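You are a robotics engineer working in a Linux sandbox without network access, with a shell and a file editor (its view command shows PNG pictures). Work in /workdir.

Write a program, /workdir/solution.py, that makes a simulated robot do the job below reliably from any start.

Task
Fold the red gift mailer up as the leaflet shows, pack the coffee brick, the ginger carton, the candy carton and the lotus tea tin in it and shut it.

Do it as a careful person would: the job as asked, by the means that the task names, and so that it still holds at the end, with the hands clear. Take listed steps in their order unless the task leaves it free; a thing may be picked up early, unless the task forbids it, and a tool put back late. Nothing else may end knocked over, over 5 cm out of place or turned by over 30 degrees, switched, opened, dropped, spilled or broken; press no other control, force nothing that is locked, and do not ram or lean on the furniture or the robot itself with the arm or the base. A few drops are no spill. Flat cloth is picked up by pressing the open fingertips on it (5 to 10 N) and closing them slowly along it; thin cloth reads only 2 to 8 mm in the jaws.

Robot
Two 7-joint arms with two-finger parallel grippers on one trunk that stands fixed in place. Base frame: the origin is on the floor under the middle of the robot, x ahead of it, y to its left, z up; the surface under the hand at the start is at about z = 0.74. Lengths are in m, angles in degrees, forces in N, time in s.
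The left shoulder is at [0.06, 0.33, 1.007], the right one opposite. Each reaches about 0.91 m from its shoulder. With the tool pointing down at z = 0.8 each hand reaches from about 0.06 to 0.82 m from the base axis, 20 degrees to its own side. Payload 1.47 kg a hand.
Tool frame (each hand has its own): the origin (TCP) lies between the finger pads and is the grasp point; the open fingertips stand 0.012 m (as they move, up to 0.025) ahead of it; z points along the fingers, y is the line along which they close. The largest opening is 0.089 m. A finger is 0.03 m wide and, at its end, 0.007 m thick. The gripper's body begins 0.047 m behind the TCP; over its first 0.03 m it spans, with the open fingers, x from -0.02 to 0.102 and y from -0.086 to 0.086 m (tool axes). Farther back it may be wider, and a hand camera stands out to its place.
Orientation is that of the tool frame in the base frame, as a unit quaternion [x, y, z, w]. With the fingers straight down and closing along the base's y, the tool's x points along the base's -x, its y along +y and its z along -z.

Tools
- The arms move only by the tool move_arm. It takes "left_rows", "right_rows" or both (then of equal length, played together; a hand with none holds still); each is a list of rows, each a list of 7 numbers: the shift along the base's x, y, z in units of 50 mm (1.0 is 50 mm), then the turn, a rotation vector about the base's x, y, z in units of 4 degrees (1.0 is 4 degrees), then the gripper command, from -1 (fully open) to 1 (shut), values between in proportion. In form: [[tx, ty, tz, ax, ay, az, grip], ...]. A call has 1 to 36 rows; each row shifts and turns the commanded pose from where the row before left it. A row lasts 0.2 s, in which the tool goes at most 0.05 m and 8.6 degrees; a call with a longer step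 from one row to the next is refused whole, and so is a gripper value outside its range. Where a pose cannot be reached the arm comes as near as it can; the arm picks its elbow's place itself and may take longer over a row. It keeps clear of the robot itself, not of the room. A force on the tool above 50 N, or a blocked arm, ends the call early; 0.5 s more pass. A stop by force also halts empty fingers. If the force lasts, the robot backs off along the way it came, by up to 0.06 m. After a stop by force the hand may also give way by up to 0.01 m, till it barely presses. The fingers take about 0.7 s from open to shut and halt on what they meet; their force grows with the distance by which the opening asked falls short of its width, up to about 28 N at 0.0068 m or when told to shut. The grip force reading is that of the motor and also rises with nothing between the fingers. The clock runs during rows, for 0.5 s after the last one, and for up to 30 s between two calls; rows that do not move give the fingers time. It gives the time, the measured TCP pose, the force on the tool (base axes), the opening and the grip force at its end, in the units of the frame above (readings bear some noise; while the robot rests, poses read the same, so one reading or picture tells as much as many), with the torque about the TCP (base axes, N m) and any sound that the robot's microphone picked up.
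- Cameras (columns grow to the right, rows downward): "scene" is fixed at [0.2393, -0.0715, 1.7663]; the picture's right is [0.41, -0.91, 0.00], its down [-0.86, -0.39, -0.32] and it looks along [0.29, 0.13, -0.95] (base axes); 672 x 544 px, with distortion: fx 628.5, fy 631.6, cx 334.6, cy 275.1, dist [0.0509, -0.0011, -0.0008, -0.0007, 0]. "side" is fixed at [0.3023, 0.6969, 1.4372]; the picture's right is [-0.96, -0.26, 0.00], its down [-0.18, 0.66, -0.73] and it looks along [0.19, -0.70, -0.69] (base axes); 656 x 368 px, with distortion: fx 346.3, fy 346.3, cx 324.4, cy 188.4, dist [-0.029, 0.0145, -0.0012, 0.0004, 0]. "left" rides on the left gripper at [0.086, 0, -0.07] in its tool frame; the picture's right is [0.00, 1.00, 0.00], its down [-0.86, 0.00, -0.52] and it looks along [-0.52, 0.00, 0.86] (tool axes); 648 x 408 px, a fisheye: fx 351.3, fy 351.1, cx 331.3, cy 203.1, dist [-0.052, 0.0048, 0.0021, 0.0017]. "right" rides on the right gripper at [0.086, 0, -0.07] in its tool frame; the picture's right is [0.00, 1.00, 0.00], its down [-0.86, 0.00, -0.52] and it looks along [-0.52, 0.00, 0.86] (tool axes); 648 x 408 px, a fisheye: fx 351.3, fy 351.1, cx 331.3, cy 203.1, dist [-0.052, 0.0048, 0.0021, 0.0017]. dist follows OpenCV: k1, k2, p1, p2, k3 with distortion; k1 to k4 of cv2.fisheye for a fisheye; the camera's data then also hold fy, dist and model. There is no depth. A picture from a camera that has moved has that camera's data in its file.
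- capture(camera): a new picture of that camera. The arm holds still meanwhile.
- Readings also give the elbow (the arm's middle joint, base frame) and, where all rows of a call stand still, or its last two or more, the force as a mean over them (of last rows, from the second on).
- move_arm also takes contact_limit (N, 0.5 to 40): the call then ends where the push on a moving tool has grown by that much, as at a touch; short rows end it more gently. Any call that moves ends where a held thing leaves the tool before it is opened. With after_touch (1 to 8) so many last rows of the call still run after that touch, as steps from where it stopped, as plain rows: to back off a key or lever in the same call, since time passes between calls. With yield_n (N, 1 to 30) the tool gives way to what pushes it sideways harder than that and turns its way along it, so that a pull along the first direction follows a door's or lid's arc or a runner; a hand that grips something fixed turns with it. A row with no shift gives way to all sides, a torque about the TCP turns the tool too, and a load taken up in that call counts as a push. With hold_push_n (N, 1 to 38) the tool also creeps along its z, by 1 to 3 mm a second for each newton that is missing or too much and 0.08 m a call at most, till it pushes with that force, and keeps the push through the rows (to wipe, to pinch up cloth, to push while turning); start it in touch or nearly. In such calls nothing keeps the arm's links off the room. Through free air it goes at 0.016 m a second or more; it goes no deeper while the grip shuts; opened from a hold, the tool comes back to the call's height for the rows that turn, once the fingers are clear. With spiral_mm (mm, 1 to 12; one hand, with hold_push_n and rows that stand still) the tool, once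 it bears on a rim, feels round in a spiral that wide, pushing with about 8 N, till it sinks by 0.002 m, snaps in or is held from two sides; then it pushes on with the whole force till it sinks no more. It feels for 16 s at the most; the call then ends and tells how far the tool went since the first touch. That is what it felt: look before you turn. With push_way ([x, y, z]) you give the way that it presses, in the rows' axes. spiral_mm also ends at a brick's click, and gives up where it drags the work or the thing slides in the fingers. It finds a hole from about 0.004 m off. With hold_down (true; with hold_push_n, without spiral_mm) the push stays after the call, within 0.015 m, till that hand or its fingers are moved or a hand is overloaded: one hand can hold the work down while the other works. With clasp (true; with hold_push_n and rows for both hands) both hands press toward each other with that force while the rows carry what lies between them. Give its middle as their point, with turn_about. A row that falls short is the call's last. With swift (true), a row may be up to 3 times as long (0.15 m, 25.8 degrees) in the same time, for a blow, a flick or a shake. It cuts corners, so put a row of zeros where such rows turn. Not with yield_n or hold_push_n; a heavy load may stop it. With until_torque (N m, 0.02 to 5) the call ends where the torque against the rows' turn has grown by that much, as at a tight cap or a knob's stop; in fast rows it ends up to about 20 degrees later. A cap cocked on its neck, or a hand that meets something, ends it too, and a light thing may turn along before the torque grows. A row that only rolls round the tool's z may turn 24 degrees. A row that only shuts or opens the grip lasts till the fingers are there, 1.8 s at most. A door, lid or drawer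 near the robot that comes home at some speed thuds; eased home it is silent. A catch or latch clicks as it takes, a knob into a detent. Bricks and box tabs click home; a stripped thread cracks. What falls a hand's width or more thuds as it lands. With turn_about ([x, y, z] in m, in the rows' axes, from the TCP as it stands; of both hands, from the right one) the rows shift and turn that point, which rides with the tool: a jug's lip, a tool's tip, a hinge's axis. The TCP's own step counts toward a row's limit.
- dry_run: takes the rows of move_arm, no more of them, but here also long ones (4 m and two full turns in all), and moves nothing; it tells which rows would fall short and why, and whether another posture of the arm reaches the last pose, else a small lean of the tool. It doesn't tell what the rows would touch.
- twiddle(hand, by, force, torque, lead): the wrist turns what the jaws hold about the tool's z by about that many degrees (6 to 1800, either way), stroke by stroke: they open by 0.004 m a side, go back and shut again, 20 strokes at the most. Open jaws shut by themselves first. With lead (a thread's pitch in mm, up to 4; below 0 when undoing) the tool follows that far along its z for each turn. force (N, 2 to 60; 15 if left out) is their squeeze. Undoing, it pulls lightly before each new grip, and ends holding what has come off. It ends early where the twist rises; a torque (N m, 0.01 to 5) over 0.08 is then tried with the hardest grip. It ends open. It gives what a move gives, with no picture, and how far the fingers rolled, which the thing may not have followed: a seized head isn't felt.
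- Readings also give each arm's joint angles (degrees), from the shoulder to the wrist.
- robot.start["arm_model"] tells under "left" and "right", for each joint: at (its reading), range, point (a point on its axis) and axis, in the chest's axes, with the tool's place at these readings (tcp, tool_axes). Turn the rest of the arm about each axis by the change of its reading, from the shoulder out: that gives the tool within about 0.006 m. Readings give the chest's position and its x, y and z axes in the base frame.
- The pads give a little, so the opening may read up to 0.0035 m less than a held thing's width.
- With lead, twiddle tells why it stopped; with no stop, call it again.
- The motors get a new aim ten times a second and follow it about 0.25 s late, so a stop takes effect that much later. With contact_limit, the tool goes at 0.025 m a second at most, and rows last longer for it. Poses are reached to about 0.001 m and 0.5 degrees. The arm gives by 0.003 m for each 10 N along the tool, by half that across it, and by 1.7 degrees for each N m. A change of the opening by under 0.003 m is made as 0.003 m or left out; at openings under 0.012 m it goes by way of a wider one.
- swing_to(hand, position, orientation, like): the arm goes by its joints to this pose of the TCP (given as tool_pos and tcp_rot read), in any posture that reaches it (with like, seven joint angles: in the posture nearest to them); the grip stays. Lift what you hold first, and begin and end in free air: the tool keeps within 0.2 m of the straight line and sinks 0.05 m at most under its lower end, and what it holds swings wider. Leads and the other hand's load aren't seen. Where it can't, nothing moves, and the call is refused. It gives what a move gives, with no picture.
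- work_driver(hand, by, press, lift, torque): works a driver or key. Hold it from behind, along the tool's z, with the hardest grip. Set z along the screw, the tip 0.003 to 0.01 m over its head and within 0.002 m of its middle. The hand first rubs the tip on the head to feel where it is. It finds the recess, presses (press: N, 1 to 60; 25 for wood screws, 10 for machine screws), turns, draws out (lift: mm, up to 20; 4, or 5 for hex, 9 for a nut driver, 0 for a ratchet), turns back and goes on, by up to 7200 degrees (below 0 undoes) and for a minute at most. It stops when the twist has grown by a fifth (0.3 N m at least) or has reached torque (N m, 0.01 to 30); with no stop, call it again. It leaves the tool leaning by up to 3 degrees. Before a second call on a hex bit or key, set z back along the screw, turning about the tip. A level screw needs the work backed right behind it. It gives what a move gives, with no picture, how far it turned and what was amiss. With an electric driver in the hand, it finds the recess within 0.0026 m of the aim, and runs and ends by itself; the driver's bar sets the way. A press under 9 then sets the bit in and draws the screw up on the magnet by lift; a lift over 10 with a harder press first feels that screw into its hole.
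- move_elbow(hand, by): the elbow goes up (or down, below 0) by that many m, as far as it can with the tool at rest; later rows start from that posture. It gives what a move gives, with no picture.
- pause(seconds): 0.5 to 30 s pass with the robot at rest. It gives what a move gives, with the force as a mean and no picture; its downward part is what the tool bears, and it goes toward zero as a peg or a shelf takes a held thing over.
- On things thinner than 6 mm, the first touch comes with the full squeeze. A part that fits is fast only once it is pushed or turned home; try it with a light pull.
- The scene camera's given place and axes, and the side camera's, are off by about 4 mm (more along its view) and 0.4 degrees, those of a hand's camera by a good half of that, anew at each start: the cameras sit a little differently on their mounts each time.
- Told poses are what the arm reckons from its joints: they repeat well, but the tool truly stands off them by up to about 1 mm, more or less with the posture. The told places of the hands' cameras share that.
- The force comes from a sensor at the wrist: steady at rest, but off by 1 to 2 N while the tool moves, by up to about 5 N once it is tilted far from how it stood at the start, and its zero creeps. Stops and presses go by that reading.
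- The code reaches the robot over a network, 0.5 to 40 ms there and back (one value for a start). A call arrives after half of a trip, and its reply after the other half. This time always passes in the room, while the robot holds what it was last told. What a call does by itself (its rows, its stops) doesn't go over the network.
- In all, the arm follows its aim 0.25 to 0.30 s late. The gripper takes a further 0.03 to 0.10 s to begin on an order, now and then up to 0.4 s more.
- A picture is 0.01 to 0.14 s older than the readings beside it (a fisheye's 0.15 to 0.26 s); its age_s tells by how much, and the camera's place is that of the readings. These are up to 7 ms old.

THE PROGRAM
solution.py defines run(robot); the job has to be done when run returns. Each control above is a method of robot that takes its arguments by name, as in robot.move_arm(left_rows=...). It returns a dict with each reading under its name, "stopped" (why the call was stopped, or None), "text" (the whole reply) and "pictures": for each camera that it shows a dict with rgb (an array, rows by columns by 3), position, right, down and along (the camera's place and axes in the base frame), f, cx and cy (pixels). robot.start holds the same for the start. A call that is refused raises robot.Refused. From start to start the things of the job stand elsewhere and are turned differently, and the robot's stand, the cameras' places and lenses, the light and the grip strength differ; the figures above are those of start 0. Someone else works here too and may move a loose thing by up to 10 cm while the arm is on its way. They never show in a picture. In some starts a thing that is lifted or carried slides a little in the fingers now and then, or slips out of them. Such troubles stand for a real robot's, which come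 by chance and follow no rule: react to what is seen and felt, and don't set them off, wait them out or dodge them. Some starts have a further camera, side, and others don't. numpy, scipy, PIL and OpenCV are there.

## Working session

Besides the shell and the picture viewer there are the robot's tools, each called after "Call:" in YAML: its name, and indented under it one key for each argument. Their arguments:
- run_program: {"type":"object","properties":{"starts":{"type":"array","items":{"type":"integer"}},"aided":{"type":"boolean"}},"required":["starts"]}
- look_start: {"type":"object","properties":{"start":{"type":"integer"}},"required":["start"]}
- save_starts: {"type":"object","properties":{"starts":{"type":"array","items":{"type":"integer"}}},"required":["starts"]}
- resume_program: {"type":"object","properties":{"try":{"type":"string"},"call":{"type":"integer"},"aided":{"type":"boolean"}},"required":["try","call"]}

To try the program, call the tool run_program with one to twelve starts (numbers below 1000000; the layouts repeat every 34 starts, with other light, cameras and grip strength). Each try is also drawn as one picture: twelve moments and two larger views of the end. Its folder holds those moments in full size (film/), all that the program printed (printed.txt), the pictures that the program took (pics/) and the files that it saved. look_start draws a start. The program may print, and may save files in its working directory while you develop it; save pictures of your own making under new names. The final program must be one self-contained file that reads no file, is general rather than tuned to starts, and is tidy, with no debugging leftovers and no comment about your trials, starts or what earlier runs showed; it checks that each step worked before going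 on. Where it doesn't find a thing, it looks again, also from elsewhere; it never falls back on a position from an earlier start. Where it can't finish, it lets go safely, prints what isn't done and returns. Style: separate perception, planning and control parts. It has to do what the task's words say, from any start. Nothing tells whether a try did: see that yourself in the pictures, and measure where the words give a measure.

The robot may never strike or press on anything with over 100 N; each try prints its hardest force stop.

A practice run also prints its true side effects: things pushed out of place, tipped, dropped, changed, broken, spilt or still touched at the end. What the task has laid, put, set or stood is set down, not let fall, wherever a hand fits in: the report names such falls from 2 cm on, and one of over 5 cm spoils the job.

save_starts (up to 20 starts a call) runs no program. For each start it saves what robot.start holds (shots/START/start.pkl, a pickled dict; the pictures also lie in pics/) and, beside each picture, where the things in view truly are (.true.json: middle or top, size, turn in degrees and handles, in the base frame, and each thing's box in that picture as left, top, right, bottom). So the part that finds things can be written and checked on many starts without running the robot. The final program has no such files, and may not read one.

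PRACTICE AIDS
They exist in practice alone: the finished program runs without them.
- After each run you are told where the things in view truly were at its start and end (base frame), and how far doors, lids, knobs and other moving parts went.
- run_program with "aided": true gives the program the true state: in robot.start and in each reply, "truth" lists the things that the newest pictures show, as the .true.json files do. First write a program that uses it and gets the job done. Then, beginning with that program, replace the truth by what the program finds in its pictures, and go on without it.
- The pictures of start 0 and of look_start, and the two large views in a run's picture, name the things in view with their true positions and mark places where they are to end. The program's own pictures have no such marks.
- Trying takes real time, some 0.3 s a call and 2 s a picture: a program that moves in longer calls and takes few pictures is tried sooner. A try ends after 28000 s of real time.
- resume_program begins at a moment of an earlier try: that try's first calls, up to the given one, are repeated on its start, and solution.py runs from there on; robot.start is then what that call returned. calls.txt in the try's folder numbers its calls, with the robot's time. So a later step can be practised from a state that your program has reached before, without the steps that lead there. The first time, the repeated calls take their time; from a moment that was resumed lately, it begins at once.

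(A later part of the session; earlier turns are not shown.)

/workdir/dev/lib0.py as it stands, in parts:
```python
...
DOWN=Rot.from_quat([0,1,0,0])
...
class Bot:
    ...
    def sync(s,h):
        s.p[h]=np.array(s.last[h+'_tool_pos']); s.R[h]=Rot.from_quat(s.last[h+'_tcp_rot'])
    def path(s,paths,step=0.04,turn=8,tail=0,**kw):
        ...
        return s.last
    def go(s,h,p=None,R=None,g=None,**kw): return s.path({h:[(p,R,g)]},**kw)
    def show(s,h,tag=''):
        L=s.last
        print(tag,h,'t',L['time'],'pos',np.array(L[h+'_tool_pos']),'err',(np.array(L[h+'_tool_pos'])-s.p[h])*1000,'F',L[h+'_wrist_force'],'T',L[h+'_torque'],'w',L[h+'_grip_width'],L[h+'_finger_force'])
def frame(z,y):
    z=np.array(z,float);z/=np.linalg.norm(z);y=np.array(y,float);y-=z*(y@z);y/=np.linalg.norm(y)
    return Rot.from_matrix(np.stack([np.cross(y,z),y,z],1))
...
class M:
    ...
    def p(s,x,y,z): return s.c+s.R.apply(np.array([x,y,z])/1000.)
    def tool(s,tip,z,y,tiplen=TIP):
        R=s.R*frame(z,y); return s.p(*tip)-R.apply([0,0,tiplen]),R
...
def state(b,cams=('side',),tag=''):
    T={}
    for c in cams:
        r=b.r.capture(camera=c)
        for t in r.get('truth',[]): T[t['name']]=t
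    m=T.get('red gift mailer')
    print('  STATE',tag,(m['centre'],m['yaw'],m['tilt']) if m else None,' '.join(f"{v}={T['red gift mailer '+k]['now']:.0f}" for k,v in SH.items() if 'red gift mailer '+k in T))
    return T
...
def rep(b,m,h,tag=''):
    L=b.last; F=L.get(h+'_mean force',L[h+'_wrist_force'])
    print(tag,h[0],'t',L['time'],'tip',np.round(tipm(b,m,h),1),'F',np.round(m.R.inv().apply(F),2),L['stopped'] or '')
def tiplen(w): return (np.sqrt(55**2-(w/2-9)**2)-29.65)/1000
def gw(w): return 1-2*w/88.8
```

Call:
run_program:
  starts: [0]
  aided: true

```text
start 0: the program ran to its end; ended at 59 s after 49 calls; force stops 0; side effects: none; picture: runs/013_start0/film.png
truly, at the start (base frame, m): red gift mailer middle [0.429, 0.037, 0.741], turned -93.0 degrees; coffee brick middle [0.416, 0.361, 0.753], turned -22.0 degrees; red gift mailer inside top [0.433, 0.037, 0.743], turned -93.0 degrees; ginger carton middle [0.571, 0.282, 0.752], turned -132.0 degrees; candy carton middle [0.409, -0.353, 0.751], turned 60.0 degrees; lotus tea tin middle [0.6, -0.232, 0.753], turned 126.0 degrees; red gift mailer right inner wall middle [0.419, -0.161, 0.741], turned to 0.0 degrees (shut 90.0, open 0.0); red gift mailer right wall top middle [0.421, -0.129, 0.741], turned to 0.0 degrees (shut 90.0, open 0.0); red gift mailer right outer wall middle [0.422, -0.096, 0.741], turned to -0.0 degrees (shut 90.0, open 0.0); red gift mailer right front ear middle [0.334, -0.086, 0.741], turned to -0.0 degrees (shut 90.0, open 0.0); red gift mailer right back ear middle [0.511, -0.094, 0.741], turned to 0.0 degrees (shut 90.0, open 0.0); red gift mailer left wall top middle [0.437, 0.202, 0.741], turned to 0.0 degrees (shut 90.0, open 0.0); red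 gift mailer left inner wall middle [0.438, 0.235, 0.741], turned to 0.0 degrees (shut 90.0, open 0.0); red gift mailer left outer wall middle [0.435, 0.17, 0.741], turned to -0.0 degrees (shut 90.0, open 0.0); red gift mailer left front ear middle [0.346, 0.168, 0.741], turned to -0.0 degrees (shut 90.0, open 0.0); red gift mailer left back ear middle [0.524, 0.159, 0.741], turned to 0.0 degrees (shut 90.0, open 0.0)
truly, at the end (base frame, m): red gift mailer middle [0.447, -0.006, 0.741], turned -92.0 degrees; coffee brick middle [0.416, 0.361, 0.753], turned -22.0 degrees; red gift mailer inside top [0.451, -0.006, 0.743], turned -92.0 degrees; ginger carton middle [0.571, 0.282, 0.752], turned -132.0 degrees; candy carton middle [0.409, -0.353, 0.751], turned 60.0 degrees; lotus tea tin middle [0.6, -0.232, 0.753], turned 126.0 degrees; red gift mailer back wall middle [0.537, -0.009, 0.742], turned to 0.0 degrees (shut 90.0, open 0.0); red gift mailer front wall middle [0.357, -0.002, 0.742], turned to 0.1 degrees (shut 90.0, open 0.0); red gift mailer right outer wall middle [0.442, -0.139, 0.742], turned to 0.0 degrees (shut 90.0, open 0.0); red gift mailer right back ear middle [0.531, -0.135, 0.742], turned to 0.1 degrees (shut 90.0, open 0.0); red gift mailer left outer wall middle [0.451, 0.127, 0.742], turned to 0.0 degrees (shut 90.0, open 0.0); red gift mailer left back ear middle [0.54, 0.118, 0.742], turned to 0.0 degrees (shut 90.0, open 0.0); red gift mailer lid middle [0.625, -0.012, 0.742], turned to -0.0 degrees (shut 90.0, open 0.0); red gift mailer right wall top middle [0.441, -0.171, 0.742], turned to -0.0 degrees (shut 90.0, open 0.0); red gift mailer right front ear middle [0.354, -0.129, 0.742], turned to 0.0 degrees (shut 90.0, open 0.0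); red gift mailer left wall top middle [0.453, 0.16, 0.742], turned to 0.0 degrees (shut 90.0, open 0.0)
truly, parts that move: red gift mailer right inner wall turns from 90 (shut) to 0 (open) degrees: 0 at the start, 0 to 0 on the way, 0 at the end; red gift mailer right wall top turns from 90 (shut) to 0 (open) degrees: 0 at the start, 0 to 0 on the way, -0 at the end; red gift mailer right outer wall turns from 90 (shut) to 0 (open) degrees: -0 at the start, -0 to -0 on the way, 0 at the end; red gift mailer right front ear turns from 90 (shut) to 0 (open) degrees: -0 at the start, -0 to -0 on the way, 0 at the end; red gift mailer right back ear turns from 90 (shut) to 0 (open) degrees: 0 at the start, 0 to 0.1 on the way, 0.1 at the end; red gift mailer left wall top turns from 90 (shut) to 0 (open) degrees: 0 at the start, 0 to 0 on the way, 0 at the end; red gift mailer left inner wall turns from 90 (shut) to 0 (open) degrees: 0 at the start, 0 to 0 on the way, 0 at the end; red gift mailer left outer wall turns from 90 (shut) to 0 (open) degrees: -0 at the start, -0 to 0.1 on the way, 0 at the end
88.8 2 0.01 z0 2.66 [-0.32, 0.14, 1.97] [0.2, -1.3, 2.5] hand [-0.4 50.3  0.2] blank [ 0. 11.  0.] -93.0
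88.8 6 0.01 z0 2.76 [-1.68, 0.57, 5.47] [0.2, 1.5, 4.7] hand [  0.5 -49.9  -0.3] blank [  1. -30.   0.] -93.0
  stopped: stopped in row 1 (left hand): the held thing left the tool; the commanded pose is now the measured one
88.8 12 0.01 z0 2.66 [-3.68, 2.58, 11.01] [-0.5, -4.5, 10.6] hand [ 1.9 44.3 -1.1] blank [ 2. 35.  0.] -94.0
  stopped: stopped in row 1 (left hand): the held thing left the tool; the commanded pose is now the measured one
88.8 20 0.01 z0 2.26 [-5.85, 3.16, 16.94] [0.0, 6.7, 18.7] hand [  4.3 -46.2  -0.7] blank [  4. -40.   0.] -93.0
  stopped: stopped in row 1 (left hand): the held thing left the tool; the commanded pose is now the measured one
88.8 12 0.003 z0 2.56 [-3.24, 1.51, 10.51] [-0.1, -3.5, 12.0] hand [ 2.1 45.5 -1. ] blank [ 3. 38.  0.] -93.0
88.8 12 0.025 z0 2.56 [-3.18, 2.16, 11.04] [-0.2, 3.8, 10.3] hand [  1.4 -48.5  -0.5] blank [  3. -38.   0.] -92.0
0 3 0.01 z0 2.69 [-0.59, -0.62, 4.05] [-0.3, -1.2, 2.8] hand [-0.6 49.9  0.1] blank [ 2. 22.  0.] -93.0
0 12 0.01 z0 2.69 [-3.53, 2.43, 10.92] [1.1, 3.6, 9.1] hand [  2.6 -48.5   0.1] blank [  3. -41.   0.] -92.0
```

```bash
cd /workdir; python3 - <<'E'
s=open('dev/lib0.py').read()
s=s.replace("""    def go(s,h,p=None,R=None,g=None,**kw): return s.path({h:[(p,R,g)]},**kw)""","""    def go(s,h,p=None,R=None,g=None,**kw):
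        r=s.path({h:[(p,R,g)]},**kw)
        if r['stopped'] and 'left the tool' in r['stopped']: r=s.path({h:[(p,R,g)]},**kw)
        return r""")
s+='''
def findm(b,cams=('scene','side','left','right')):
    for c in cams:
        t=[t for t in b.r.capture(camera=c)['truth'] if t['name']=='red gift mailer']
        if t: return M(t[0]['centre'],t[0]['yaw'])
'''
open('dev/lib0.py','w').write(s)
E
cat > dev/e1.py <<'E'
def run(robot):
    b=Bot(robot)
    m=M([0.429,0.037],-93)
    Y=[-1,0,0]; D=[0,0,-1]; ZL=[0.3,0,-1]
    b.path({'left':[(*m.tool([0,30,20],D,Y,0.0124),-1)],'right':[([0.35,-0.3,0.95],DOWN,1)]},tail=2)
    b.go('left',*m.tool([0,30,3.5],D,Y,0.0124),step=0.004)
    b.last=robot.move_arm(left_rows=[[0,0,0,0,0,0,-1]]*6,hold_push_n=14)
    b.last=robot.move_arm(left_rows=[[-0.135/0.05/12,-0.04/0.05/12,0,0,0,3/4/12,-1]]*12,hold_push_n=14); b.sync('left')
    b.go('left',b.p['left']+[0,0,0.04])
    m=findm(b); print(m.c)
    def cor(y,z,al,x=60):
        s,c=np.sin(np.radians(al)),np.cos(np.radians(al))
        return (*m.tool([x,y-15*c,z-15*s],[0,s,-c],[-1,0,0]),1)
    ZL=[0.5,0,-1]
    b.path({'left':[(*m.tool([-70,10,20],ZL,Y),1)],'right':[cor(-140,60,35)]},tail=2); rep(b,m,'right'); print(b.last['right_joint angles'])
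    b.path({'left':[(*m.tool([-70,10,8],ZL,Y),1)],'right':[cor(-130,-15,35)]},step=0.01,tail=2); rep(b,m,'right')
    b.path({'left':[(*m.tool([-70,10,2.5],ZL,Y),1)],'right':[cor(-105,-8,35)]},step=0.005,tail=2); rep(b,m,'left');rep(b,m,'right'); print(b.last['right_joint angles'])
    def arc(t,r=45): return cor(-60.5-r*np.cos(np.radians(t)),1.3+r*np.sin(np.radians(t)),max(35-t*0.2,10))
    t0=0
    for t in (10,20,30,45,70,90,110,130):
        b.path({'right':[arc(a) for a in np.arange(t0,t+.1,5)]},tail=3); rep(b,m,'right',t); T=state(b,('scene',),'bent')
        if t==20 and T['red gift mailer front wall']['now']<8: return
        if t>=20:
            t0=max(t-50,-5)
            b.path({'right':[arc(a) for a in np.arange(t,t0-.1,-5)]},tail=3); state(b,('scene',),'free')
        else: t0=t
    robot.pause(seconds=10); state(b,('scene',),'later')
E
cat dev/lib0.py dev/e1.py > solution.py
```

```text
(no output)
```

Call:
run_program:
  starts: [0]
  aided: true

```text
start 0: the program ran to its end; ended at 22 s after 14 calls; force stops 0; side effects: none; picture: runs/014_start0/film.png
truly, at the start (base frame, m): red gift mailer middle [0.429, 0.037, 0.741], turned -93.0 degrees; coffee brick middle [0.416, 0.361, 0.753], turned -22.0 degrees; red gift mailer inside top [0.433, 0.037, 0.743], turned -93.0 degrees; ginger carton middle [0.571, 0.282, 0.752], turned -132.0 degrees; candy carton middle [0.409, -0.353, 0.751], turned 60.0 degrees; lotus tea tin middle [0.6, -0.232, 0.753], turned 126.0 degrees; red gift mailer right inner wall middle [0.419, -0.161, 0.741], turned to 0.0 degrees (shut 90.0, open 0.0); red gift mailer right wall top middle [0.421, -0.129, 0.741], turned to 0.0 degrees (shut 90.0, open 0.0); red gift mailer right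 outer wall middle [0.422, -0.096, 0.741], turned to -0.0 degrees (shut 90.0, open 0.0); red gift mailer right front ear middle [0.334, -0.086, 0.741], turned to -0.0 degrees (shut 90.0, open 0.0); red gift mailer right back ear middle [0.511, -0.094, 0.741], turned to 0.0 degrees (shut 90.0, open 0.0); red gift mailer left wall top middle [0.437, 0.202, 0.741], turned to 0.0 degrees (shut 90.0, open 0.0); red gift mailer left inner wall middle [0.438, 0.235, 0.741], turned to 0.0 degrees (shut 90.0, open 0.0); red gift mailer left outer wall middle [0.435, 0.17, 0.741], turned to -0.0 degrees (shut 90.0, open 0.0); red gift mailer left front ear middle [0.346, 0.168, 0.741], turned to -0.0 degrees (shut 90.0, open 0.0); red gift mailer left back ear middle [0.524, 0.159, 0.741], turned to 0.0 degrees (shut 90.0, open 0.0)
truly, at the end (base frame, m): red gift mailer middle [0.31, -0.004, 0.741], turned -89.0 degrees; coffee brick middle [0.416, 0.361, 0.753], turned -22.0 degrees; red gift mailer inside top [0.314, -0.004, 0.743], turned -89.0 degrees; ginger carton middle [0.571, 0.282, 0.752], turned -132.0 degrees; candy carton middle [0.409, -0.353, 0.751], turned 60.0 degrees; lotus tea tin middle [0.6, -0.232, 0.753], turned 126.0 degrees; red gift mailer left outer wall middle [0.307, 0.129, 0.742], turned to 0.1 degrees (shut 90.0, open 0.0); red gift mailer left wall top middle [0.306, 0.162, 0.742], turned to 0.0 degrees (shut 90.0, open 0.0); red gift mailer left back ear middle [0.396, 0.125, 0.742], turned to 0.1 degrees (shut 90.0, open 0.0); red gift mailer front wall middle [0.22, -0.006, 0.742], turned to 0.1 degrees (shut 90.0, open 0.0); red gift mailer right front ear middle [0.224, -0.133, 0.742], turned to 0.1 degrees (shut 90.0, open 0.0); red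 gift mailer left front ear middle [0.218, 0.121, 0.742], turned to 0.1 degrees (shut 90.0, open 0.0); red gift mailer back wall middle [0.4, -0.002, 0.741], turned to -0.0 degrees (shut 90.0, open 0.0); red gift mailer left inner wall middle [0.306, 0.194, 0.742], turned to 0.0 degrees (shut 90.0, open 0.0); red gift mailer right outer wall middle [0.313, -0.137, 0.742], turned to 0.0 degrees (shut 90.0, open 0.0); red gift mailer left lid wing middle [0.487, 0.114, 0.742], turned to 0.0 degrees (shut 90.0, open 0.0)
truly, parts that move: red gift mailer right inner wall turns from 90 (shut) to 0 (open) degrees: 0 at the start, 0 to 0 on the way, 0 at the end; red gift mailer right wall top turns from 90 (shut) to 0 (open) degrees: 0 at the start, 0 to 0 on the way, 0 at the end; red gift mailer right outer wall turns from 90 (shut) to 0 (open) degrees: -0 at the start, -0 to -0 on the way, 0 at the end; red gift mailer right front ear turns from 90 (shut) to 0 (open) degrees: -0 at the start, -0 to 0.1 on the way, 0.1 at the end; red gift mailer right back ear turns from 90 (shut) to 0 (open) degrees: 0 at the start, 0 to 0.1 on the way, 0.1 at the end; red gift mailer left wall top turns from 90 (shut) to 0 (open) degrees: 0 at the start, 0 to 0 on the way, 0 at the end; red gift mailer left inner wall turns from 90 (shut) to 0 (open) degrees: 0 at the start, 0 to 0 on the way, 0 at the end; red gift mailer left outer wall turns from 90 (shut) to 0 (open) degrees: -0 at the start, -0 to 0.1 on the way, 0.1 at the end
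  stopped: stopped in row 2 (left hand): the held thing left the tool; the commanded pose is now the measured one
[ 0.31  -0.004  0.74 ]
 r t 14.7 tip [  59.  -152.2   50.6] F [-0.22 -0.25 -0.32] 
[70.8, -17.2, 23.1, 166.8, -47.0, 40.5, -48.6]
 r t 16.3 tip [  59.1 -147.5   13.3] F [ 0.29 -0.31  0.  ] 
 l t 18.4 tip [-70.4   9.5   7.4] F [ 0.15 -0.07  0.03] 
 r t 18.4 tip [  59.2 -122.2   20.6] F [ 0.01 -0.28 -0.16] 
[62.2, -8.0, 21.8, 165.3, -64.4, 35.6, -38.9]
10 r t 20.1 tip [  60.3 -122.3   38.1] F [-0.09 -0.36 -0.18] 
  STATE bent ([0.31, -0.004, 0.741], -89.0, 0) F=0 B=-0 Ro=0 Lo=0 Lt=0 Li=0 rf=0 lf=0 lb=0 lw=0
20 r t 21.9 tip [  59.5 -120.5   46.3] F [ 0.05 -0.28 -0.06] 
  STATE bent ([0.31, -0.004, 0.741], -89.0, 0) F=0 B=-0 Ro=0 Lo=0 Lt=0 Li=0 rf=0 lf=0 lb=0 lw=0
```

```bash
cd /workdir; python3 - <<'E'
from PIL import Image
import numpy as np,glob
f=sorted(glob.glob('runs/014_start0/pics/*scene.png'))[-1]
a=np.array(Image.open(f)); b=np.array(Image.open('shots/13/pics/000_side.png').resize((970,544)))
Image.fromarray((255*(np.hstack([a,b])/255.)**0.6).astype(np.uint8)).save('view/a.png')
E
```

```text
(no output)
```

View /workdir/view/a.png

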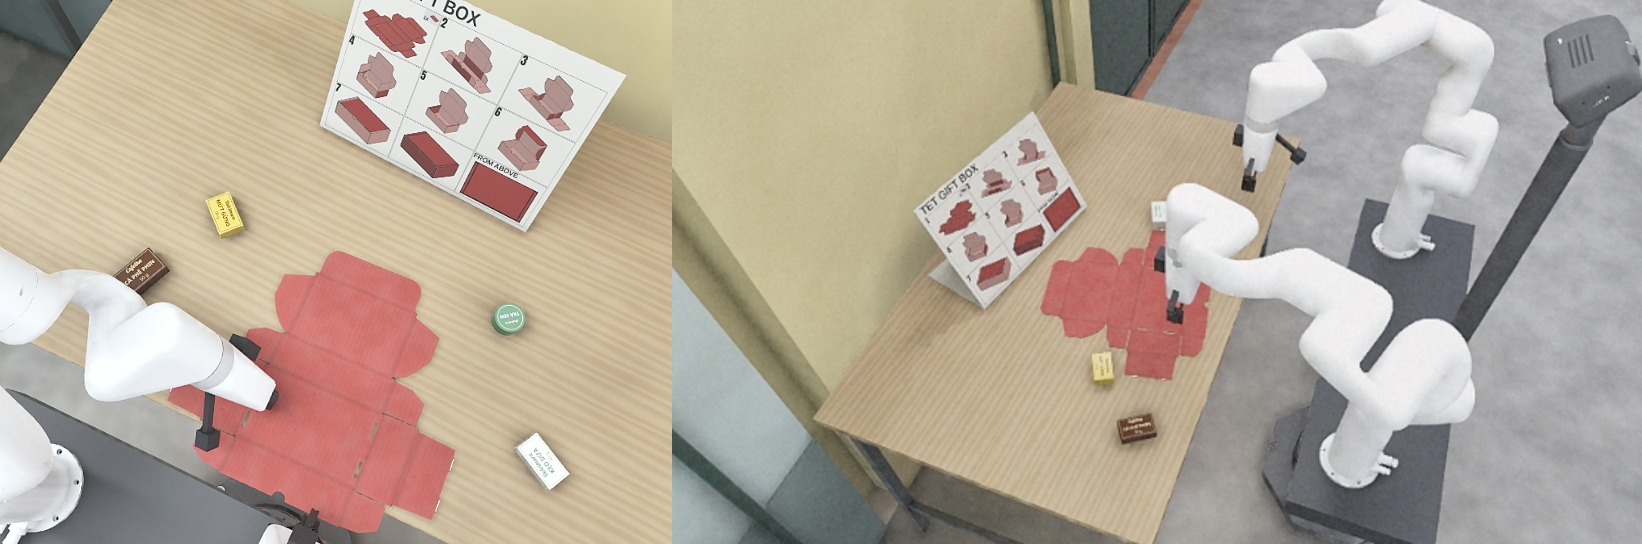

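```bash
cd /workdir; cat > dev/e1.py <<'E'
def run(robot):
    b=Bot(robot)
    m=M([0.429,0.037],-93)
    Y=[-1,0,0]; D=[0,0,-1]; ZL=[0.3,0,-1]
    W=60
    def cor(x,z,al,y=-83,w=W):
        s,c=np.sin(np.radians(al)),np.cos(np.radians(al))
        return (*m.tool([x-w/2*c,y,z+w/2*s],[-s,0,-c],[-c,0,s],tiplen(w)),gw(w))
    b.path({'left':[(*m.tool([-70,-30,20],ZL,Y),1)],'right':[cor(164,20,4)]},tail=2)
    b.path({'left':[(*m.tool([-70,-30,7],ZL,Y),1)],'right':[cor(162,3,4)]},step=0.004,tail=2)
    b.path({'left':[(*m.tool([-70,-30,0.5],ZL,Y),1)],'right':[cor(160,0.4,4)]},step=0.001,tail=2)
    def rp(tag=''):
        L=b.last; R=Rot.from_quat(L['right_tcp_rot']); p=np.array(L['right_tool_pos'])+R.apply([0,-W/2000,tiplen(W)])
        print(tag,np.round(m.R.inv().apply(p-m.c)*1000,1),np.round(m.R.inv().apply(L['right_mean force']),2))
    rep(b,m,'left');rp()
    for x in (157,155,154):
        b.go('right',*cor(x,0.4,4),step=0.001,tail=3); rp(x)
    for t0 in range(0,30,10):
        b.path({'right':[cor(100+(54-0.04*t)*np.cos(np.radians(t)),0.4+(54-0.04*t)*np.sin(np.radians(t)),4+t/3) for t in np.arange(t0+2,t0+10.1,2)]},tail=3); rp(t0+10)
        T=state(b,('scene',))
    for x in (142,138,130):
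        b.go('right',*cor(x,27,14),step=0.002,tail=3); rp(x); T=state(b,('scene',))
    if T['red gift mailer right front ear']['now']<10: return
    b.go('right',*cor(155,15,14),step=0.005,tail=3); state(b,('scene',),'free')
    for x,z in ((120,30),(101,40),(80,35),(65,25)):
        b.go('right',*cor(x,z,14),step=0.005,tail=3); rp(); state(b,('scene',),'bent')
        b.go('right',*cor(x+35,z+(10 if x<90 else -15 if x>110 else -10),14),step=0.01,tail=3); rp(); state(b,('scene',),'free')
    robot.pause(seconds=10); state(b,('scene',),'later')
E
cat dev/lib0.py dev/e1.py > solution.py
```

```text
(no output)
```

Call:
run_program:
  starts: [0]
  aided: true

```text
start 0: the program ran to its end; ended at 25 s after 18 calls; force stops 0; side effects: tet box is still touched; picture: runs/015_start0/film.png
truly, at the start (base frame, m): red gift mailer middle [0.429, 0.037, 0.741], turned -93.0 degrees; coffee brick middle [0.416, 0.361, 0.753], turned -22.0 degrees; red gift mailer inside top [0.433, 0.037, 0.743], turned -93.0 degrees; ginger carton middle [0.571, 0.282, 0.752], turned -132.0 degrees; candy carton middle [0.409, -0.353, 0.751], turned 60.0 degrees; lotus tea tin middle [0.6, -0.232, 0.753], turned 126.0 degrees; red gift mailer right inner wall middle [0.419, -0.161, 0.741], turned to 0.0 degrees (shut 90.0, open 0.0); red gift mailer right wall top middle [0.421, -0.129, 0.741], turned to 0.0 degrees (shut 90.0, open 0.0); red gift mailer right outer wall middle [0.422, -0.096, 0.741], turned to -0.0 degrees (shut 90.0, open 0.0); red gift mailer right front ear middle [0.334, -0.086, 0.741], turned to -0.0 degrees (shut 90.0, open 0.0); red gift mailer right back ear middle [0.511, -0.094, 0.741], turned to 0.0 degrees (shut 90.0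, open 0.0); red gift mailer left wall top middle [0.437, 0.202, 0.741], turned to 0.0 degrees (shut 90.0, open 0.0); red gift mailer left inner wall middle [0.438, 0.235, 0.741], turned to 0.0 degrees (shut 90.0, open 0.0); red gift mailer left outer wall middle [0.435, 0.17, 0.741], turned to -0.0 degrees (shut 90.0, open 0.0); red gift mailer left front ear middle [0.346, 0.168, 0.741], turned to -0.0 degrees (shut 90.0, open 0.0); red gift mailer left back ear middle [0.524, 0.159, 0.741], turned to 0.0 degrees (shut 90.0, open 0.0)
truly, at the end (base frame, m): red gift mailer middle [0.43, 0.039, 0.741], turned -94.0 degrees; coffee brick middle [0.416, 0.361, 0.753], turned -22.0 degrees; red gift mailer inside top [0.434, 0.039, 0.743], turned -94.0 degrees; ginger carton middle [0.571, 0.282, 0.752], turned -132.0 degrees; candy carton middle [0.409, -0.353, 0.751], turned 60.0 degrees; lotus tea tin middle [0.6, -0.232, 0.753], turned 126.0 degrees; red gift mailer right front ear middle [0.333, -0.082, 0.745], turned to 7.6 degrees (shut 90.0, open 0.0); red gift mailer left outer wall middle [0.438, 0.172, 0.742], turned to 0.0 degrees (shut 90.0, open 0.0); red gift mailer left front ear middle [0.349, 0.171, 0.742], turned to 0.0 degrees (shut 90.0, open 0.0); red gift mailer left wall top middle [0.44, 0.205, 0.742], turned to 0.0 degrees (shut 90.0, open 0.0); red gift mailer front wall middle [0.34, 0.045, 0.742], turned to 0.0 degrees (shut 90.0, open 0.0); red gift mailer right outer wall middle [0.421, -0.094, 0.742], turned to 0.1 degrees (shut 90.0, open 0.0); red gift mailer right wall top middle [0.419, -0.127, 0.742], turned to -0.0 degrees (shut 90.0, open 0.0); red gift mailer left inner wall middle [0.442, 0.237, 0.742], turned to -0.0 degrees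 (shut 90.0, open 0.0); red gift mailer left back ear middle [0.526, 0.16, 0.742], turned to 0.0 degrees (shut 90.0, open 0.0); red gift mailer right inner wall middle [0.417, -0.159, 0.742], turned to -0.0 degrees (shut 90.0, open 0.0)
truly, parts that move: red gift mailer right inner wall turns from 90 (shut) to 0 (open) degrees: 0 at the start, 0 to 0 on the way, -0 at the end; red gift mailer right wall top turns from 90 (shut) to 0 (open) degrees: 0 at the start, 0 to 0 on the way, -0 at the end; red gift mailer right outer wall turns from 90 (shut) to 0 (open) degrees: -0 at the start, -0 to 0.1 on the way, 0.1 at the end; red gift mailer right front ear turns from 90 (shut) to 0 (open) degrees: -0 at the start, -0 to 25.6 on the way, 7.6 at the end; red gift mailer right back ear turns from 90 (shut) to 0 (open) degrees: 0 at the start, 0 to 0 on the way, 0 at the end; red gift mailer left wall top turns from 90 (shut) to 0 (open) degrees: 0 at the start, 0 to 0 on the way, 0 at the end; red gift mailer left inner wall turns from 90 (shut) to 0 (open) degrees: 0 at the start, 0 to 0 on the way, -0 at the end; red gift mailer left outer wall turns from 90 (shut) to 0 (open) degrees: -0 at the start, -0 to -0 on the way, 0 at the end
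 l t 7.8 tip [-70.5 -30.3   3.1] F [-1.92 -2.38  8.44] 
 [159.5 -82.9   0.5] [ 0.84 -2.53  4.29]
157 [155.9 -82.4   0.4] [ 0.57 -0.38  1.45]
155 [155.4 -82.5   0.3] [2.26 0.71 1.47]
154 [155.1 -82.6   0.2] [ 5.16 -0.98  6.17]
10 [153.4 -83.5   9.1] [ 2.8   0.31 -0.05]
  STATE  ([0.429, 0.037, 0.741], -93.0, 0) F=0 Ro=0 Rt=-0 Ri=-0 Lo=0 Lt=-0 Li=-0 rf=9 lf=0 lb=0
20 [151.5 -83.9  17.2] [ 4.36 -0.94  0.34]
  STATE  ([0.429, 0.037, 0.741], -93.0, 0) F=0 Ro=0 Rt=-0 Ri=-0 Lo=0 Lt=-0 Li=-0 rf=17 lf=0 lb=0
30 [146.7 -84.   25.6] [ 4.59 -1.15  1.29]
  STATE  ([0.429, 0.038, 0.741], -93.0, 0) F=0 Ro=0 Rt=-0 Ri=-0 Lo=0 Lt=0 Li=-0 rf=26 lf=0 lb=0
142 [141.4 -83.4  26.6] [ 0.51 -0.15  0.25]
  STATE  ([0.43, 0.039, 0.741], -94.0, 0) F=0 Ro=0 Rt=-0 Ri=-0 Lo=0 Lt=0 Li=-0 rf=8 lf=0 lb=0
138 [137.6 -83.3  26.5] [-0.28 -0.02  0.05]
  STATE  ([0.43, 0.039, 0.741], -94.0, 0) F=0 Ro=0 Rt=-0 Ri=-0 Lo=0 Lt=0 Li=-0 rf=8 lf=0 lb=0
130 [129.5 -83.1  26.6] [-0.16  0.06  0.02]
  STATE  ([0.43, 0.039, 0.741], -94.0, 0) F=0 Ro=0 Rt=-0 Ri=-0 Lo=0 Lt=0 Li=-0 rf=8 lf=0 lb=0
```

```bash
cd /workdir; cat > dev/sim.py <<'E'
"""Own rough model: floating hands + elastoplastic mailer, from measured figures. For designing moves only."""
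import numpy as np, mujoco, cv2, copy, pickle
from scipy.spatial.transform import Rotation as Rot
from scipy.spatial import ConvexHull
TH=2.7
def rect(x0,x1,y0,y1): return [(x0,y0),(x1,y0),(x1,y1),(x0,y1)]
def mir(p,sx,sy=1): return [(x*sx,y*sy) for x,y in p]
EAR=[(100,64),(154,64),(156.5,66),(156.5,101),(131,114.5),(100,117)]
WING=[(91.8,122),(103,124),(118,137),(132,156),(142,172),(142,212),(91.8,230)]
P={'base':(None,None,None,[rect(-103.3,103.3,-60.5,60.5)],0),
 'front wall':('base',(0,-60.5),(-1,0),[rect(-100,100,-119,-60.5)],200),
 'back wall':('base',(0,60.5),(1,0),[rect(-100,100,60.5,119.6)],200),
 'lid':('back wall',(0,119.6),(1,0),[rect(-91.8,91.8,119.6,237.2)],184),
 'tuck flap':('lid',(0,237.2),(1,0),[[(-87,237.2),(87,237.2),(87,269),(82,283),(67,289.5),(-67,289.5),(-82,283),(-87,269)]],174)}
for n,s in(('right',1),('left',-1)):
    P[n+' outer wall']=('base',(103.3*s,0),(0,-s),[mir(rect(103.3,162.4,-61.5,61.5),s)],121)
    P[n+' wall top']=(n+' outer wall',(162.4*s,0),(0,-s),[mir(rect(162.4,169.2,-57.5,57.5),s)],115)
    P[n+' inner wall']=(n+' wall top',(169.2*s,0),(0,-s),[mir([(169.2,-57.5),(226.4,-54.5),(226.4,54.5),(169.2,57.5)],s)],115)
    P[n+' front ear']=('front wall',(100*s,-90),(0,-s),[mir(EAR,s,-1)],53)
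    P[n+' back ear']=('back wall',(100*s,90),(0,-s),[mir(EAR,s,1)],53)
    P[n+' lid wing']=('lid',(91.8*s,177),(0,-s),[mir(WING,s)],108)
def tl(w): return (np.sqrt(55**2-(w/2-9)**2)-29.65)
def f(*a): return ' '.join('%.6g'%v for v in a)
def box(name,x0,x1,y0,y1,z0,z1,extra=''):
    return f'<geom name="{name}" type="box" pos="{f((x0+x1)/2e3,(y0+y1)/2e3,(z0+z1)/2e3)}" size="{f(abs(x1-x0)/2e3,abs(y1-y0)/2e3,abs(z1-z0)/2e3)}" {extra}/>'
GOODS={'coffee brick':(78,48,26),'ginger carton':(70,44,24),'candy carton':(74,40,22),'lotus tea tin':(50,50,26)}
def build(c,yaw,goods):
    meshes=[]
    def body(n):
        par,piv,ax,polys,wd=P[n]
        s=f'<body name="{n}"'+(f' pos="{f(c[0],c[1],0.74+TH/2e3)}" euler="0 0 {yaw}"><freejoint/>' if par is None else '>')
        if par: s+=f'<joint name="{n}" pos="{f(piv[0]/1e3,piv[1]/1e3,0)}" axis="{f(*ax,0)}" stiffness="{wd/1e3/np.radians(18):.4f}" damping="{wd/1e3*0.03:.5f}" armature="2e-5" frictionloss="{wd/1e3*0.04:.5f}" range="-100 {100 if "top" in n else 175}"/>'
        for i,p in enumerate(polys):
            if len(p)==4 and 'inner' not in n:
                p=np.array(p); s+=box(f'{n}#{i}',p[:,0].min(),p[:,0].max(),p[:,1].min(),p[:,1].max(),-TH/2,TH/2,'density="165" rgba=".8 .2 .2 1"')
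            else:
                meshes.append(f'<mesh name="{n}{i}" vertex="{f(*[v/1e3 for x,y in p for z in(-TH/2,TH/2) for v in(x,y,z)])}"/>')
                s+=f'<geom name="{n}#{i}" type="mesh" mesh="{n}{i}" density="165" rgba=".9 .3 .25 1"/>'
        for k in P:
            if P[k][0]==n: s+=body(k)
        return s+'</body>'
    B=body('base')
    meshes.append('<mesh name="palm" vertex="'+f(*[v/1e3 for x0,x1,y,z in((-20,26,48,-47),(-23,29,52,-55),(-37,37,42,-150)) for x in(x0,x1) for s in(-1,1) for v in(x,s*y,z)])+'"/>')
    H='';A='';E=''
    for h,y in(('left',.25),('right',-.25)):
        ct='contype="%d" conaffinity="%d" rgba="%s"'%((2,1,'.25 .25 .35 1') if h=='left' else (4,1,'.25 .35 .25 1'))
        cw=ct.split('rgba')[0]+'rgba=".9 .9 .9 1"'
        H+=f'<body name="{h}_t" mocap="true" pos="0.42 {y} 1.02" quat="0 0 1 0"/><body name="{h}" pos="0.42 {y} 1.02" quat="0 0 1 0" gravcomp="1"><freejoint/><inertial pos="0 0 0" mass="1" diaginertia=".01 .01 .01"/>'
        H+=f'<geom name="{h} palm" type="mesh" mesh="palm" {cw}/>'+box(h+' aux',-55,-30,-20,20,-122,-82,ct)+box(h+' cam',70,103,-16,16,-97,-63,ct)+box(h+' stalk',33,75,-5,5,-120,-92,ct)+box(h+' wrist',-40,40,-40,40,-300,-150,cw)
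        for s,t in((1,'p'),(-1,'m')):
            for k,(a,b_) in (('ik',(15,5)),('ok1',(6,6)),('ok2',(6,6))): H+=f'<geom name="{h} {k}{t}" type="box" size="{a/1e3} {b_/1e3} .03" pos="0 0 -.07" euler="5 0 0" {ct}/>'
        for s,t in((1,'p'),(-1,'m')):
            H+=f'<body name="{h}{t}" gravcomp="1"><inertial pos="0 0 0" mass=".1" diaginertia="1e-4 1e-4 1e-4"/><joint name="{h}{t}y" type="slide" axis="0 {s} 0" damping="30" armature=".2"/><joint name="{h}{t}z" type="slide" axis="0 0 1" damping="200" armature="1"/>'
            H+=box(f'{h} pad{t}',-15,15,0,4.4*s,-37,0,ct)+box(f'{h} back{t}',-15,15,2*s,7*s,-37,-1.5,ct)+box(f'{h} rib{t}',-8,8,7*s,13*s,-40,-9,ct)+box(f'{h} piv{t}',-14,14,4*s,17*s,-53,-38,ct)+box(f'{h} fb{t}',-11,11,14*s,32*s,-67,-52,ct)+'</body>'
            A+=f'<position name="{h}{t}y" joint="{h}{t}y" kp="8000" forcerange="-28 28"/><position name="{h}{t}z" joint="{h}{t}z" kp="100000"/>'
        E+=f'<weld body1="{h}_t" body2="{h}" solref="0.02 1" solimp="0.6 0.6 0.001" torquescale="0.1"/><joint joint1="{h}py" joint2="{h}my" solref="0.003 1"/>'
    G=''
    for (n,d),(x,y,a) in zip(GOODS.items(),goods):
        g=f'type="cylinder" size="{f(.025,.013)}"' if 'tin' in n else f'type="box" size="{f(*np.array(d)/2e3)}"'
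        G+=f'<body name="{n}" pos="{f(x,y,0.74+d[2]/2e3)}" euler="0 0 {a}"><freejoint/><geom name="{n}" {g} mass=".05" friction=".7" rgba=".9 .8 .2 1"/></body>'
    X=''.join(f'<exclude body1="{a}" body2="{b}"/>' for n in('left','right') for a,b in((n+' outer wall',n+' inner wall'),))
    return f'''<mujoco><option timestep="0.001" integrator="implicitfast" cone="elliptic" impratio="10"><flag midphase="disable"/></option>
<default><geom friction="0.4" solref="0.003 1" solimp="0.97 0.995 0.001"/></default><asset>{''.join(meshes)}</asset>
<worldbody><geom name="table" type="plane" size="2 2 .1" pos="0 0 0.74"/>{B}{H}{G}</worldbody><contact>{X}</contact><equality>{E}</equality><actuator>{A}</actuator></mujoco>'''
SH={'front wall':'F','back wall':'B','lid':'L','tuck flap':'T','right outer wall':'Ro','right wall top':'Rt','right inner wall':'Ri','left outer wall':'Lo','left wall top':'Lt','left inner wall':'Li','right front ear':'rf','left front ear':'lf','right back ear':'rb','left back ear':'lb','right lid wing':'rw','left lid wing':'lw'}
HANDS=('left','right')
class Sim:
    class Refused(Exception): pass
    def __init__(s,c=(0.45,0),yaw=-90,goods=((.4,.42,0),(.55,.42,0),(.4,-.42,0),(.55,-.42,0)),angles={}):
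        s.m=m=mujoco.MjModel.from_xml_string(build(c,yaw,goods)); s.d=d=mujoco.MjData(m)
        s.ja=np.array([m.joint(n).qposadr[0] for n in SH]); s.lock={}; s.frames=[]; s.touch={}; s.near=1.; s.verbose=True
        for n,k in SH.items():
            if k in angles: d.qpos[m.joint(n).qposadr[0]]=m.qpos_spring[m.joint(n).qposadr[0]]=np.radians(angles[k])
        s.p={h:d.mocap_pos[i].copy() for i,h in enumerate(HANDS)}; s.R={h:Rot.from_quat([0,1,0,0]) for h in HANDS}; s.w={h:88.8 for h in HANDS}; s.g={h:-1 for h in HANDS}
        for h in HANDS:
            for t in 'pm': d.joint(h+t+'y').qpos=.0444; d.joint(h+t+'z').qpos=tl(88.8)/1e3
            s.fingers(h)
        s.hg={h:[i for i in range(m.ngeom) if m.geom(i).name.startswith(h+' ') and '#' not in m.geom(i).name] for h in HANDS}
        s.run(0.1); s.start=s.read()
    def fingers(s,h):
        w=float(np.clip(s.d.joint(h+'py').qpos[0]*2e3,0,89)); z=tl(w)
        for sg,t in((1,'p'),(-1,'m')):
            s.d.actuator(h+t+'y').ctrl=s.w[h]/2e3; s.d.actuator(h+t+'z').ctrl=z/1e3
            el=np.array([np.interp(w,[0,44.5,89],[47,67,81]),np.interp(w,[0,44.5,89],[-42,-50,-66])])
            for k,a,b in(('ik',(20,-75.9),(w/2+11,z-46)),('ok1',(35,-90.9),el),('ok2',el,(w/2+26,z-61))):
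                a=np.array(a,float);b=np.array(b,float);g=s.m.geom(f'{h} {k}{t}');v=b-a
                g.pos=[0,sg*(a+b)[0]/2e3,(a+b)[1]/2e3]; g.size[2]=np.linalg.norm(v)/2e3+.004; an=-np.arctan2(sg*v[0],v[1]); g.quat=[np.cos(an/2),np.sin(an/2),0,0]; s.m.geom_rbound[g.id]=.06; s.m.geom_aabb[g.id,3:]=g.size
    def run(s,T,mv={}):
        n=int(round(T/0.01)); m,d=s.m,s.d; Y=np.radians(18)
        for i in range(n):
            for j,h in enumerate(HANDS):
                if h in mv:
                    dp,dr=mv[h]; s.p[h]=s.p[h]+dp/n; s.R[h]=Rot.from_rotvec(dr/n)*s.R[h]
                    d.mocap_pos[j]=s.p[h]; d.mocap_quat[j]=np.roll(s.R[h].as_quat(),1)
                s.w[h]+=np.clip((1-s.g[h])*44.4-(7 if s.g[h]>=1 else 0)*(d.joint(h+'py').qpos[0]>.0003)-s.w[h],-1.3,1.3); s.fingers(h)
            mujoco.mj_step(m,d,10)
            q=d.qpos[s.ja]; m.qpos_spring[s.ja]=np.clip(m.qpos_spring[s.ja],q-Y,q+Y)
            for n_ in HANDS:   # tab catch
                k=[list(SH).index(n_+x) for x in(' outer wall',' wall top',' inner wall')]; a=q[k]
                tipx=103.3+59.1*np.cos(a[0])+6.8*np.cos(a[0]+a[1])+57.2*np.cos(a.sum())
                if n_ not in s.lock and a.sum()>4.4 and tipx>94.5 and a[0]>1.45: s.lock[n_]=k
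            for k in s.lock.values(): m.qpos_spring[s.ja[k]]=np.pi/2; m.jnt_stiffness[[m.joint(list(SH)[i]).id for i in k]]=3
            if i%5==0: s.contacts()
    def contacts(s):
        m,d=s.m,s.d; F=np.zeros(6); acc={}
        for i in range(d.ncon):
            a,b=(m.geom(int(g)).name for g in d.contact[i].geom)
            ha,hb=(n.split()[0] in HANDS and '#' not in n for n in(a,b))
            if ha!=hb:
                if hb: a,b=b,a
                mujoco.mj_contactForce(m,d,i,F); k=(a,SH.get(b.split('#')[0],b.split('#')[0])); acc[k]=acc.get(k,0)+F[0]
        for k,v in acc.items(): s.touch[k]=max(s.touch.get(k,0),v)
    def force(s,h):
        m,d=s.m,s.d; F=np.zeros(6); T=np.zeros(3)
        for i in range(d.ncon):
            c=d.contact[i]; a,b=(int(g) in s.hg[h] for g in c.geom)
            if a!=b: mujoco.mj_contactForce(m,d,i,F); T+=c.frame.reshape(3,3).T@F[:3]*(1 if b else -1)
        return T
    def truth(s):
        d=s.d; b=d.body('base'); R=b.xmat.reshape(3,3)
        T=[{'name':'red gift mailer','centre':np.round(b.xpos,4).tolist(),'yaw':round(float(np.degrees(np.arctan2(R[1,0],R[0,0]))),1),'tilt':round(float(np.degrees(np.arccos(min(1,R[2,2])))))}]
        for n in GOODS:
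            b=d.body(n); R=b.xmat.reshape(3,3); T.append({'name':n,'centre':np.round(b.xpos,4).tolist(),'yaw':round(float(np.degrees(np.arctan2(R[1,0],R[0,0]))),1),'tilt':round(float(np.degrees(np.arccos(min(1,R[2,2])))))})
        return T+[{'name':'red gift mailer '+n,'now':float(np.degrees(d.qpos[a]))} for n,a in zip(SH,s.ja)]
    def read(s):
        r={'stopped':None,'text':'','time':round(s.d.time,1),'pictures':{},'truth':s.truth()}
        for h in HANDS:
            b=s.d.body(h); r[h+'_tool_pos']=b.xpos.tolist(); r[h+'_tcp_rot']=np.roll(b.xquat,-1).tolist(); r[h+'_wrist_force']=r[h+'_mean force']=np.round(s.force(h),2).tolist()
            r[h+'_torque']=[0,0,0]; r[h+'_grip_width']=float(s.d.joint(h+'py').qpos[0]*2); r[h+'_finger_force']=abs(float(s.d.actuator(h+'py').force[0])); r[h+'_joint angles']=[0]*7
        return r
    def gap(s):
        s.near=min([s.near]+[mujoco.mj_geomDistance(s.m,s.d,a,b,0.1,None) for a in s.hg['left'] for b in s.hg['right'] if np.linalg.norm(s.d.geom_xpos[a]-s.d.geom_xpos[b])<0.2])
    def move_arm(s,left_rows=None,right_rows=None,hold_push_n=None,push_way=None,**kw):
        rows={h:r for h,r in(('left',left_rows),('right',right_rows)) if r}
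        for i in range(len(next(iter(rows.values())))):
            mv={}
            for h,r in rows.items():
                r=np.array(r[i]); mv[h]=(r[:3]*0.05,np.radians(r[3:6]*4)); s.g[h]=r[6]
                if hold_push_n:
                    way=np.array(push_way,float) if push_way is not None else s.R[h].apply([0,0,1])
                    mv[h]=(mv[h][0]+way*np.clip((hold_push_n+s.force(h)@way)*0.0002,-.002,.002),mv[h][1])
            s.run(0.2,mv); s.gap()
        s.run(0.3); return s.read()
    def pause(s,seconds): s.run(min(seconds,0.5)); return s.read()
    def swing_to(s,hand,position,orientation,like=None):
        s.run(1.0,{hand:(np.array(position)-s.p[hand],(Rot.from_quat(orientation)*s.R[hand].inv()).as_rotvec())}); s.run(.3); return s.read()
    def capture(s,camera): return {'truth':s.truth(),'pictures':{}}
    def note(s,tag='',snap=True):
        T=s.truth(); print(f'[{tag}]',T[0]['centre'],T[0]['yaw'],T[0]['tilt'],' '.join(f"{SH[t['name'][16:]]}={t['now']:.0f}" for t in T[5:] if abs(t['now'])>1.5),'lock' ,list(s.lock),'gap %.0f'%(s.near*1e3))
        if s.touch: print('      ',', '.join(f'{a[0]}.{a.split()[1]}-{b}:{v:.1f}' for (a,b),v in sorted(s.touch.items()) if v>0.05))
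        s.touch={}; s.near=.1
        if snap: s.frames.append((tag,s.polys()))
    def polys(s):
        m,d=s.m,s.d; out=[]
        for i in range(1,m.ngeom):
            if m.geom_type[i]==7: k=m.geom_dataid[i]; V=m.mesh_vert[m.mesh_vertadr[k]:m.mesh_vertadr[k]+m.mesh_vertnum[k]]
            elif m.geom_type[i]==5: V=np.array([(.025*np.cos(a),.025*np.sin(a),z) for a in np.arange(12)*np.pi/6 for z in(-.013,.013)])
            else: V=np.array([(x,y,z) for x in(-1,1) for y in(-1,1) for z in(-1,1)])*m.geom_size[i]
            out.append((V@d.geom_xmat[i].reshape(3,3).T+d.geom_xpos[i],m.geom_rgba[i,:3].copy()))
        return out
    def sheet(s,path,views=((25,25),(90,3)),centre=(0.47,0,0.83),scale=900,cols=4,size=(460,330)):
        ims=[np.vstack([draw(p,az,el,centre,scale,size,tag) for az,el in views]) for tag,p in s.frames]
        ims+=[ims[0]*0]*(-len(ims)%cols)
        cv2.imwrite(path,np.vstack([np.hstack(ims[i:i+cols]) for i in range(0,len(ims),cols)])[...,::-1])
    def save(s,path): pickle.dump((s.d.qpos.copy(),s.m.qpos_spring.copy(),s.m.jnt_stiffness.copy(),s.p,s.R,s.w,s.g,s.lock),open(path,'wb'))
    def load(s,path):
        s.d.qpos[:],s.m.qpos_spring[:],s.m.jnt_stiffness[:],s.p,s.R,s.w,s.g,s.lock=pickle.load(open(path,'rb')); s.d.qvel[:]=0
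        s.run(0.1,{h:(np.zeros(3),np.zeros(3)) for h in HANDS}); s.start=s.read(); return s
def draw(polys,az,el,c,scale,size,tag):
    """az 0: seen from the robot, az 90: seen from the robot's right."""
    W,Hh=size; a,e=np.radians(az),np.radians(el)
    fw=np.array([np.cos(a)*np.cos(e),np.sin(a)*np.cos(e),-np.sin(e)]); r=np.array([np.sin(a),-np.cos(a),0]); dn=np.cross(fw,r)
    im=np.full((Hh,W,3),(215,195,160),np.uint8); Z=np.full((Hh,W),9.,np.float32); ID=np.zeros((Hh,W),np.int32); U,V_=np.meshgrid(np.arange(W),np.arange(Hh)); k=0
    for V,col in polys:
        Q=(V-c)@np.array([r,dn,fw]).T*[scale,scale,1]+[W/2,Hh/2,0]; hull=ConvexHull(V); seen={}
        for t,eq in zip(hull.simplices,hull.equations):
            if eq[:3]@fw>-1e-3: continue
            key=tuple(np.round(eq[:3],2)); k+=key not in seen; seen.setdefault(key,k)
            q=Q[t]; x0,y0=np.maximum(np.floor(q[:,:2].min(0)).astype(int),0); x1,y1=np.minimum(np.ceil(q[:,:2].max(0)).astype(int)+1,[W,Hh])
            if x1<=x0 or y1<=y0: continue
            A=np.c_[q[:,:2],np.ones(3)]
            if abs(np.linalg.det(A))<1e-6: continue
            Bc=np.stack([U[y0:y1,x0:x1],V_[y0:y1,x0:x1],np.ones((y1-y0,x1-x0))],-1)@np.linalg.inv(A); z=Bc@q[:,2]
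            mk=(Bc>=-1e-6).all(-1)&(z<Z[y0:y1,x0:x1]); Z[y0:y1,x0:x1][mk]=z[mk]; ID[y0:y1,x0:x1][mk]=seen[key]
            im[y0:y1,x0:x1][mk]=np.clip(col*255*(0.75+0.3*eq[:3]@np.array([-.4,-.3,.85])),0,255)
    ed=np.zeros_like(ID,bool); ed[1:]|=ID[1:]!=ID[:-1]; ed[:,1:]|=ID[:,1:]!=ID[:,:-1]; im[ed]=im[ed]//2
    cv2.putText(im,str(tag),(4,16),0,0.55,(0,0,200),1); im[:,0]=0; return im
E
cat > dev/t1.py <<'E'
import sys,time; sys.path.insert(0,'dev')
from sim import *; from lib0 import *
s=Sim(angles=dict(F=90,B=90,rf=90,rb=90,lf=90,lb=90,Ro=60)); b=Bot(s); m=M([0.45,0],-90)
t=time.time()
b.go('left',*m.tool([-30,0,20],[0.3,0,-1],[-1,0,0]),1); b.go('left',*m.tool([-30,0,1],[0.3,0,-1],[-1,0,0]),1,step=0.005,tail=2); rep(b,m,'left'); s.note('a')
b.go('right',*m.tool([150,0,120],[0,0,-1],[-1,0,0]),0,tail=3); s.note('b'); print(s.d.time,time.time()-t)
s.sheet('view/a.png',cols=2,scale=1400,size=(700,500))
E
python3 dev/t1.py
```

```text
Traceback (most recent call last):
  File "/workdir/dev/t1.py", line 3, in <module>
    s=Sim(angles=dict(F=90,B=90,rf=90,rb=90,lf=90,lb=90,Ro=60)); b=Bot(s); m=M([0.45,0],-90)
  File "/workdir/dev/sim.py", line 70, in __init__
    s.m=m=mujoco.MjModel.from_xml_string(build(c,yaw,goods)); s.d=d=mujoco.MjData(m)
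          ~~~~~~~~~~~~~~~~~~~~~~~~~~~~~~^^^^^^^^^^^^^^^^^^^^
ValueError: XML parse error 14:
Error=XML_ERROR_MISMATCHED_ELEMENT ErrorID=14 (0xe) Line number=3: XMLElement name=body
```

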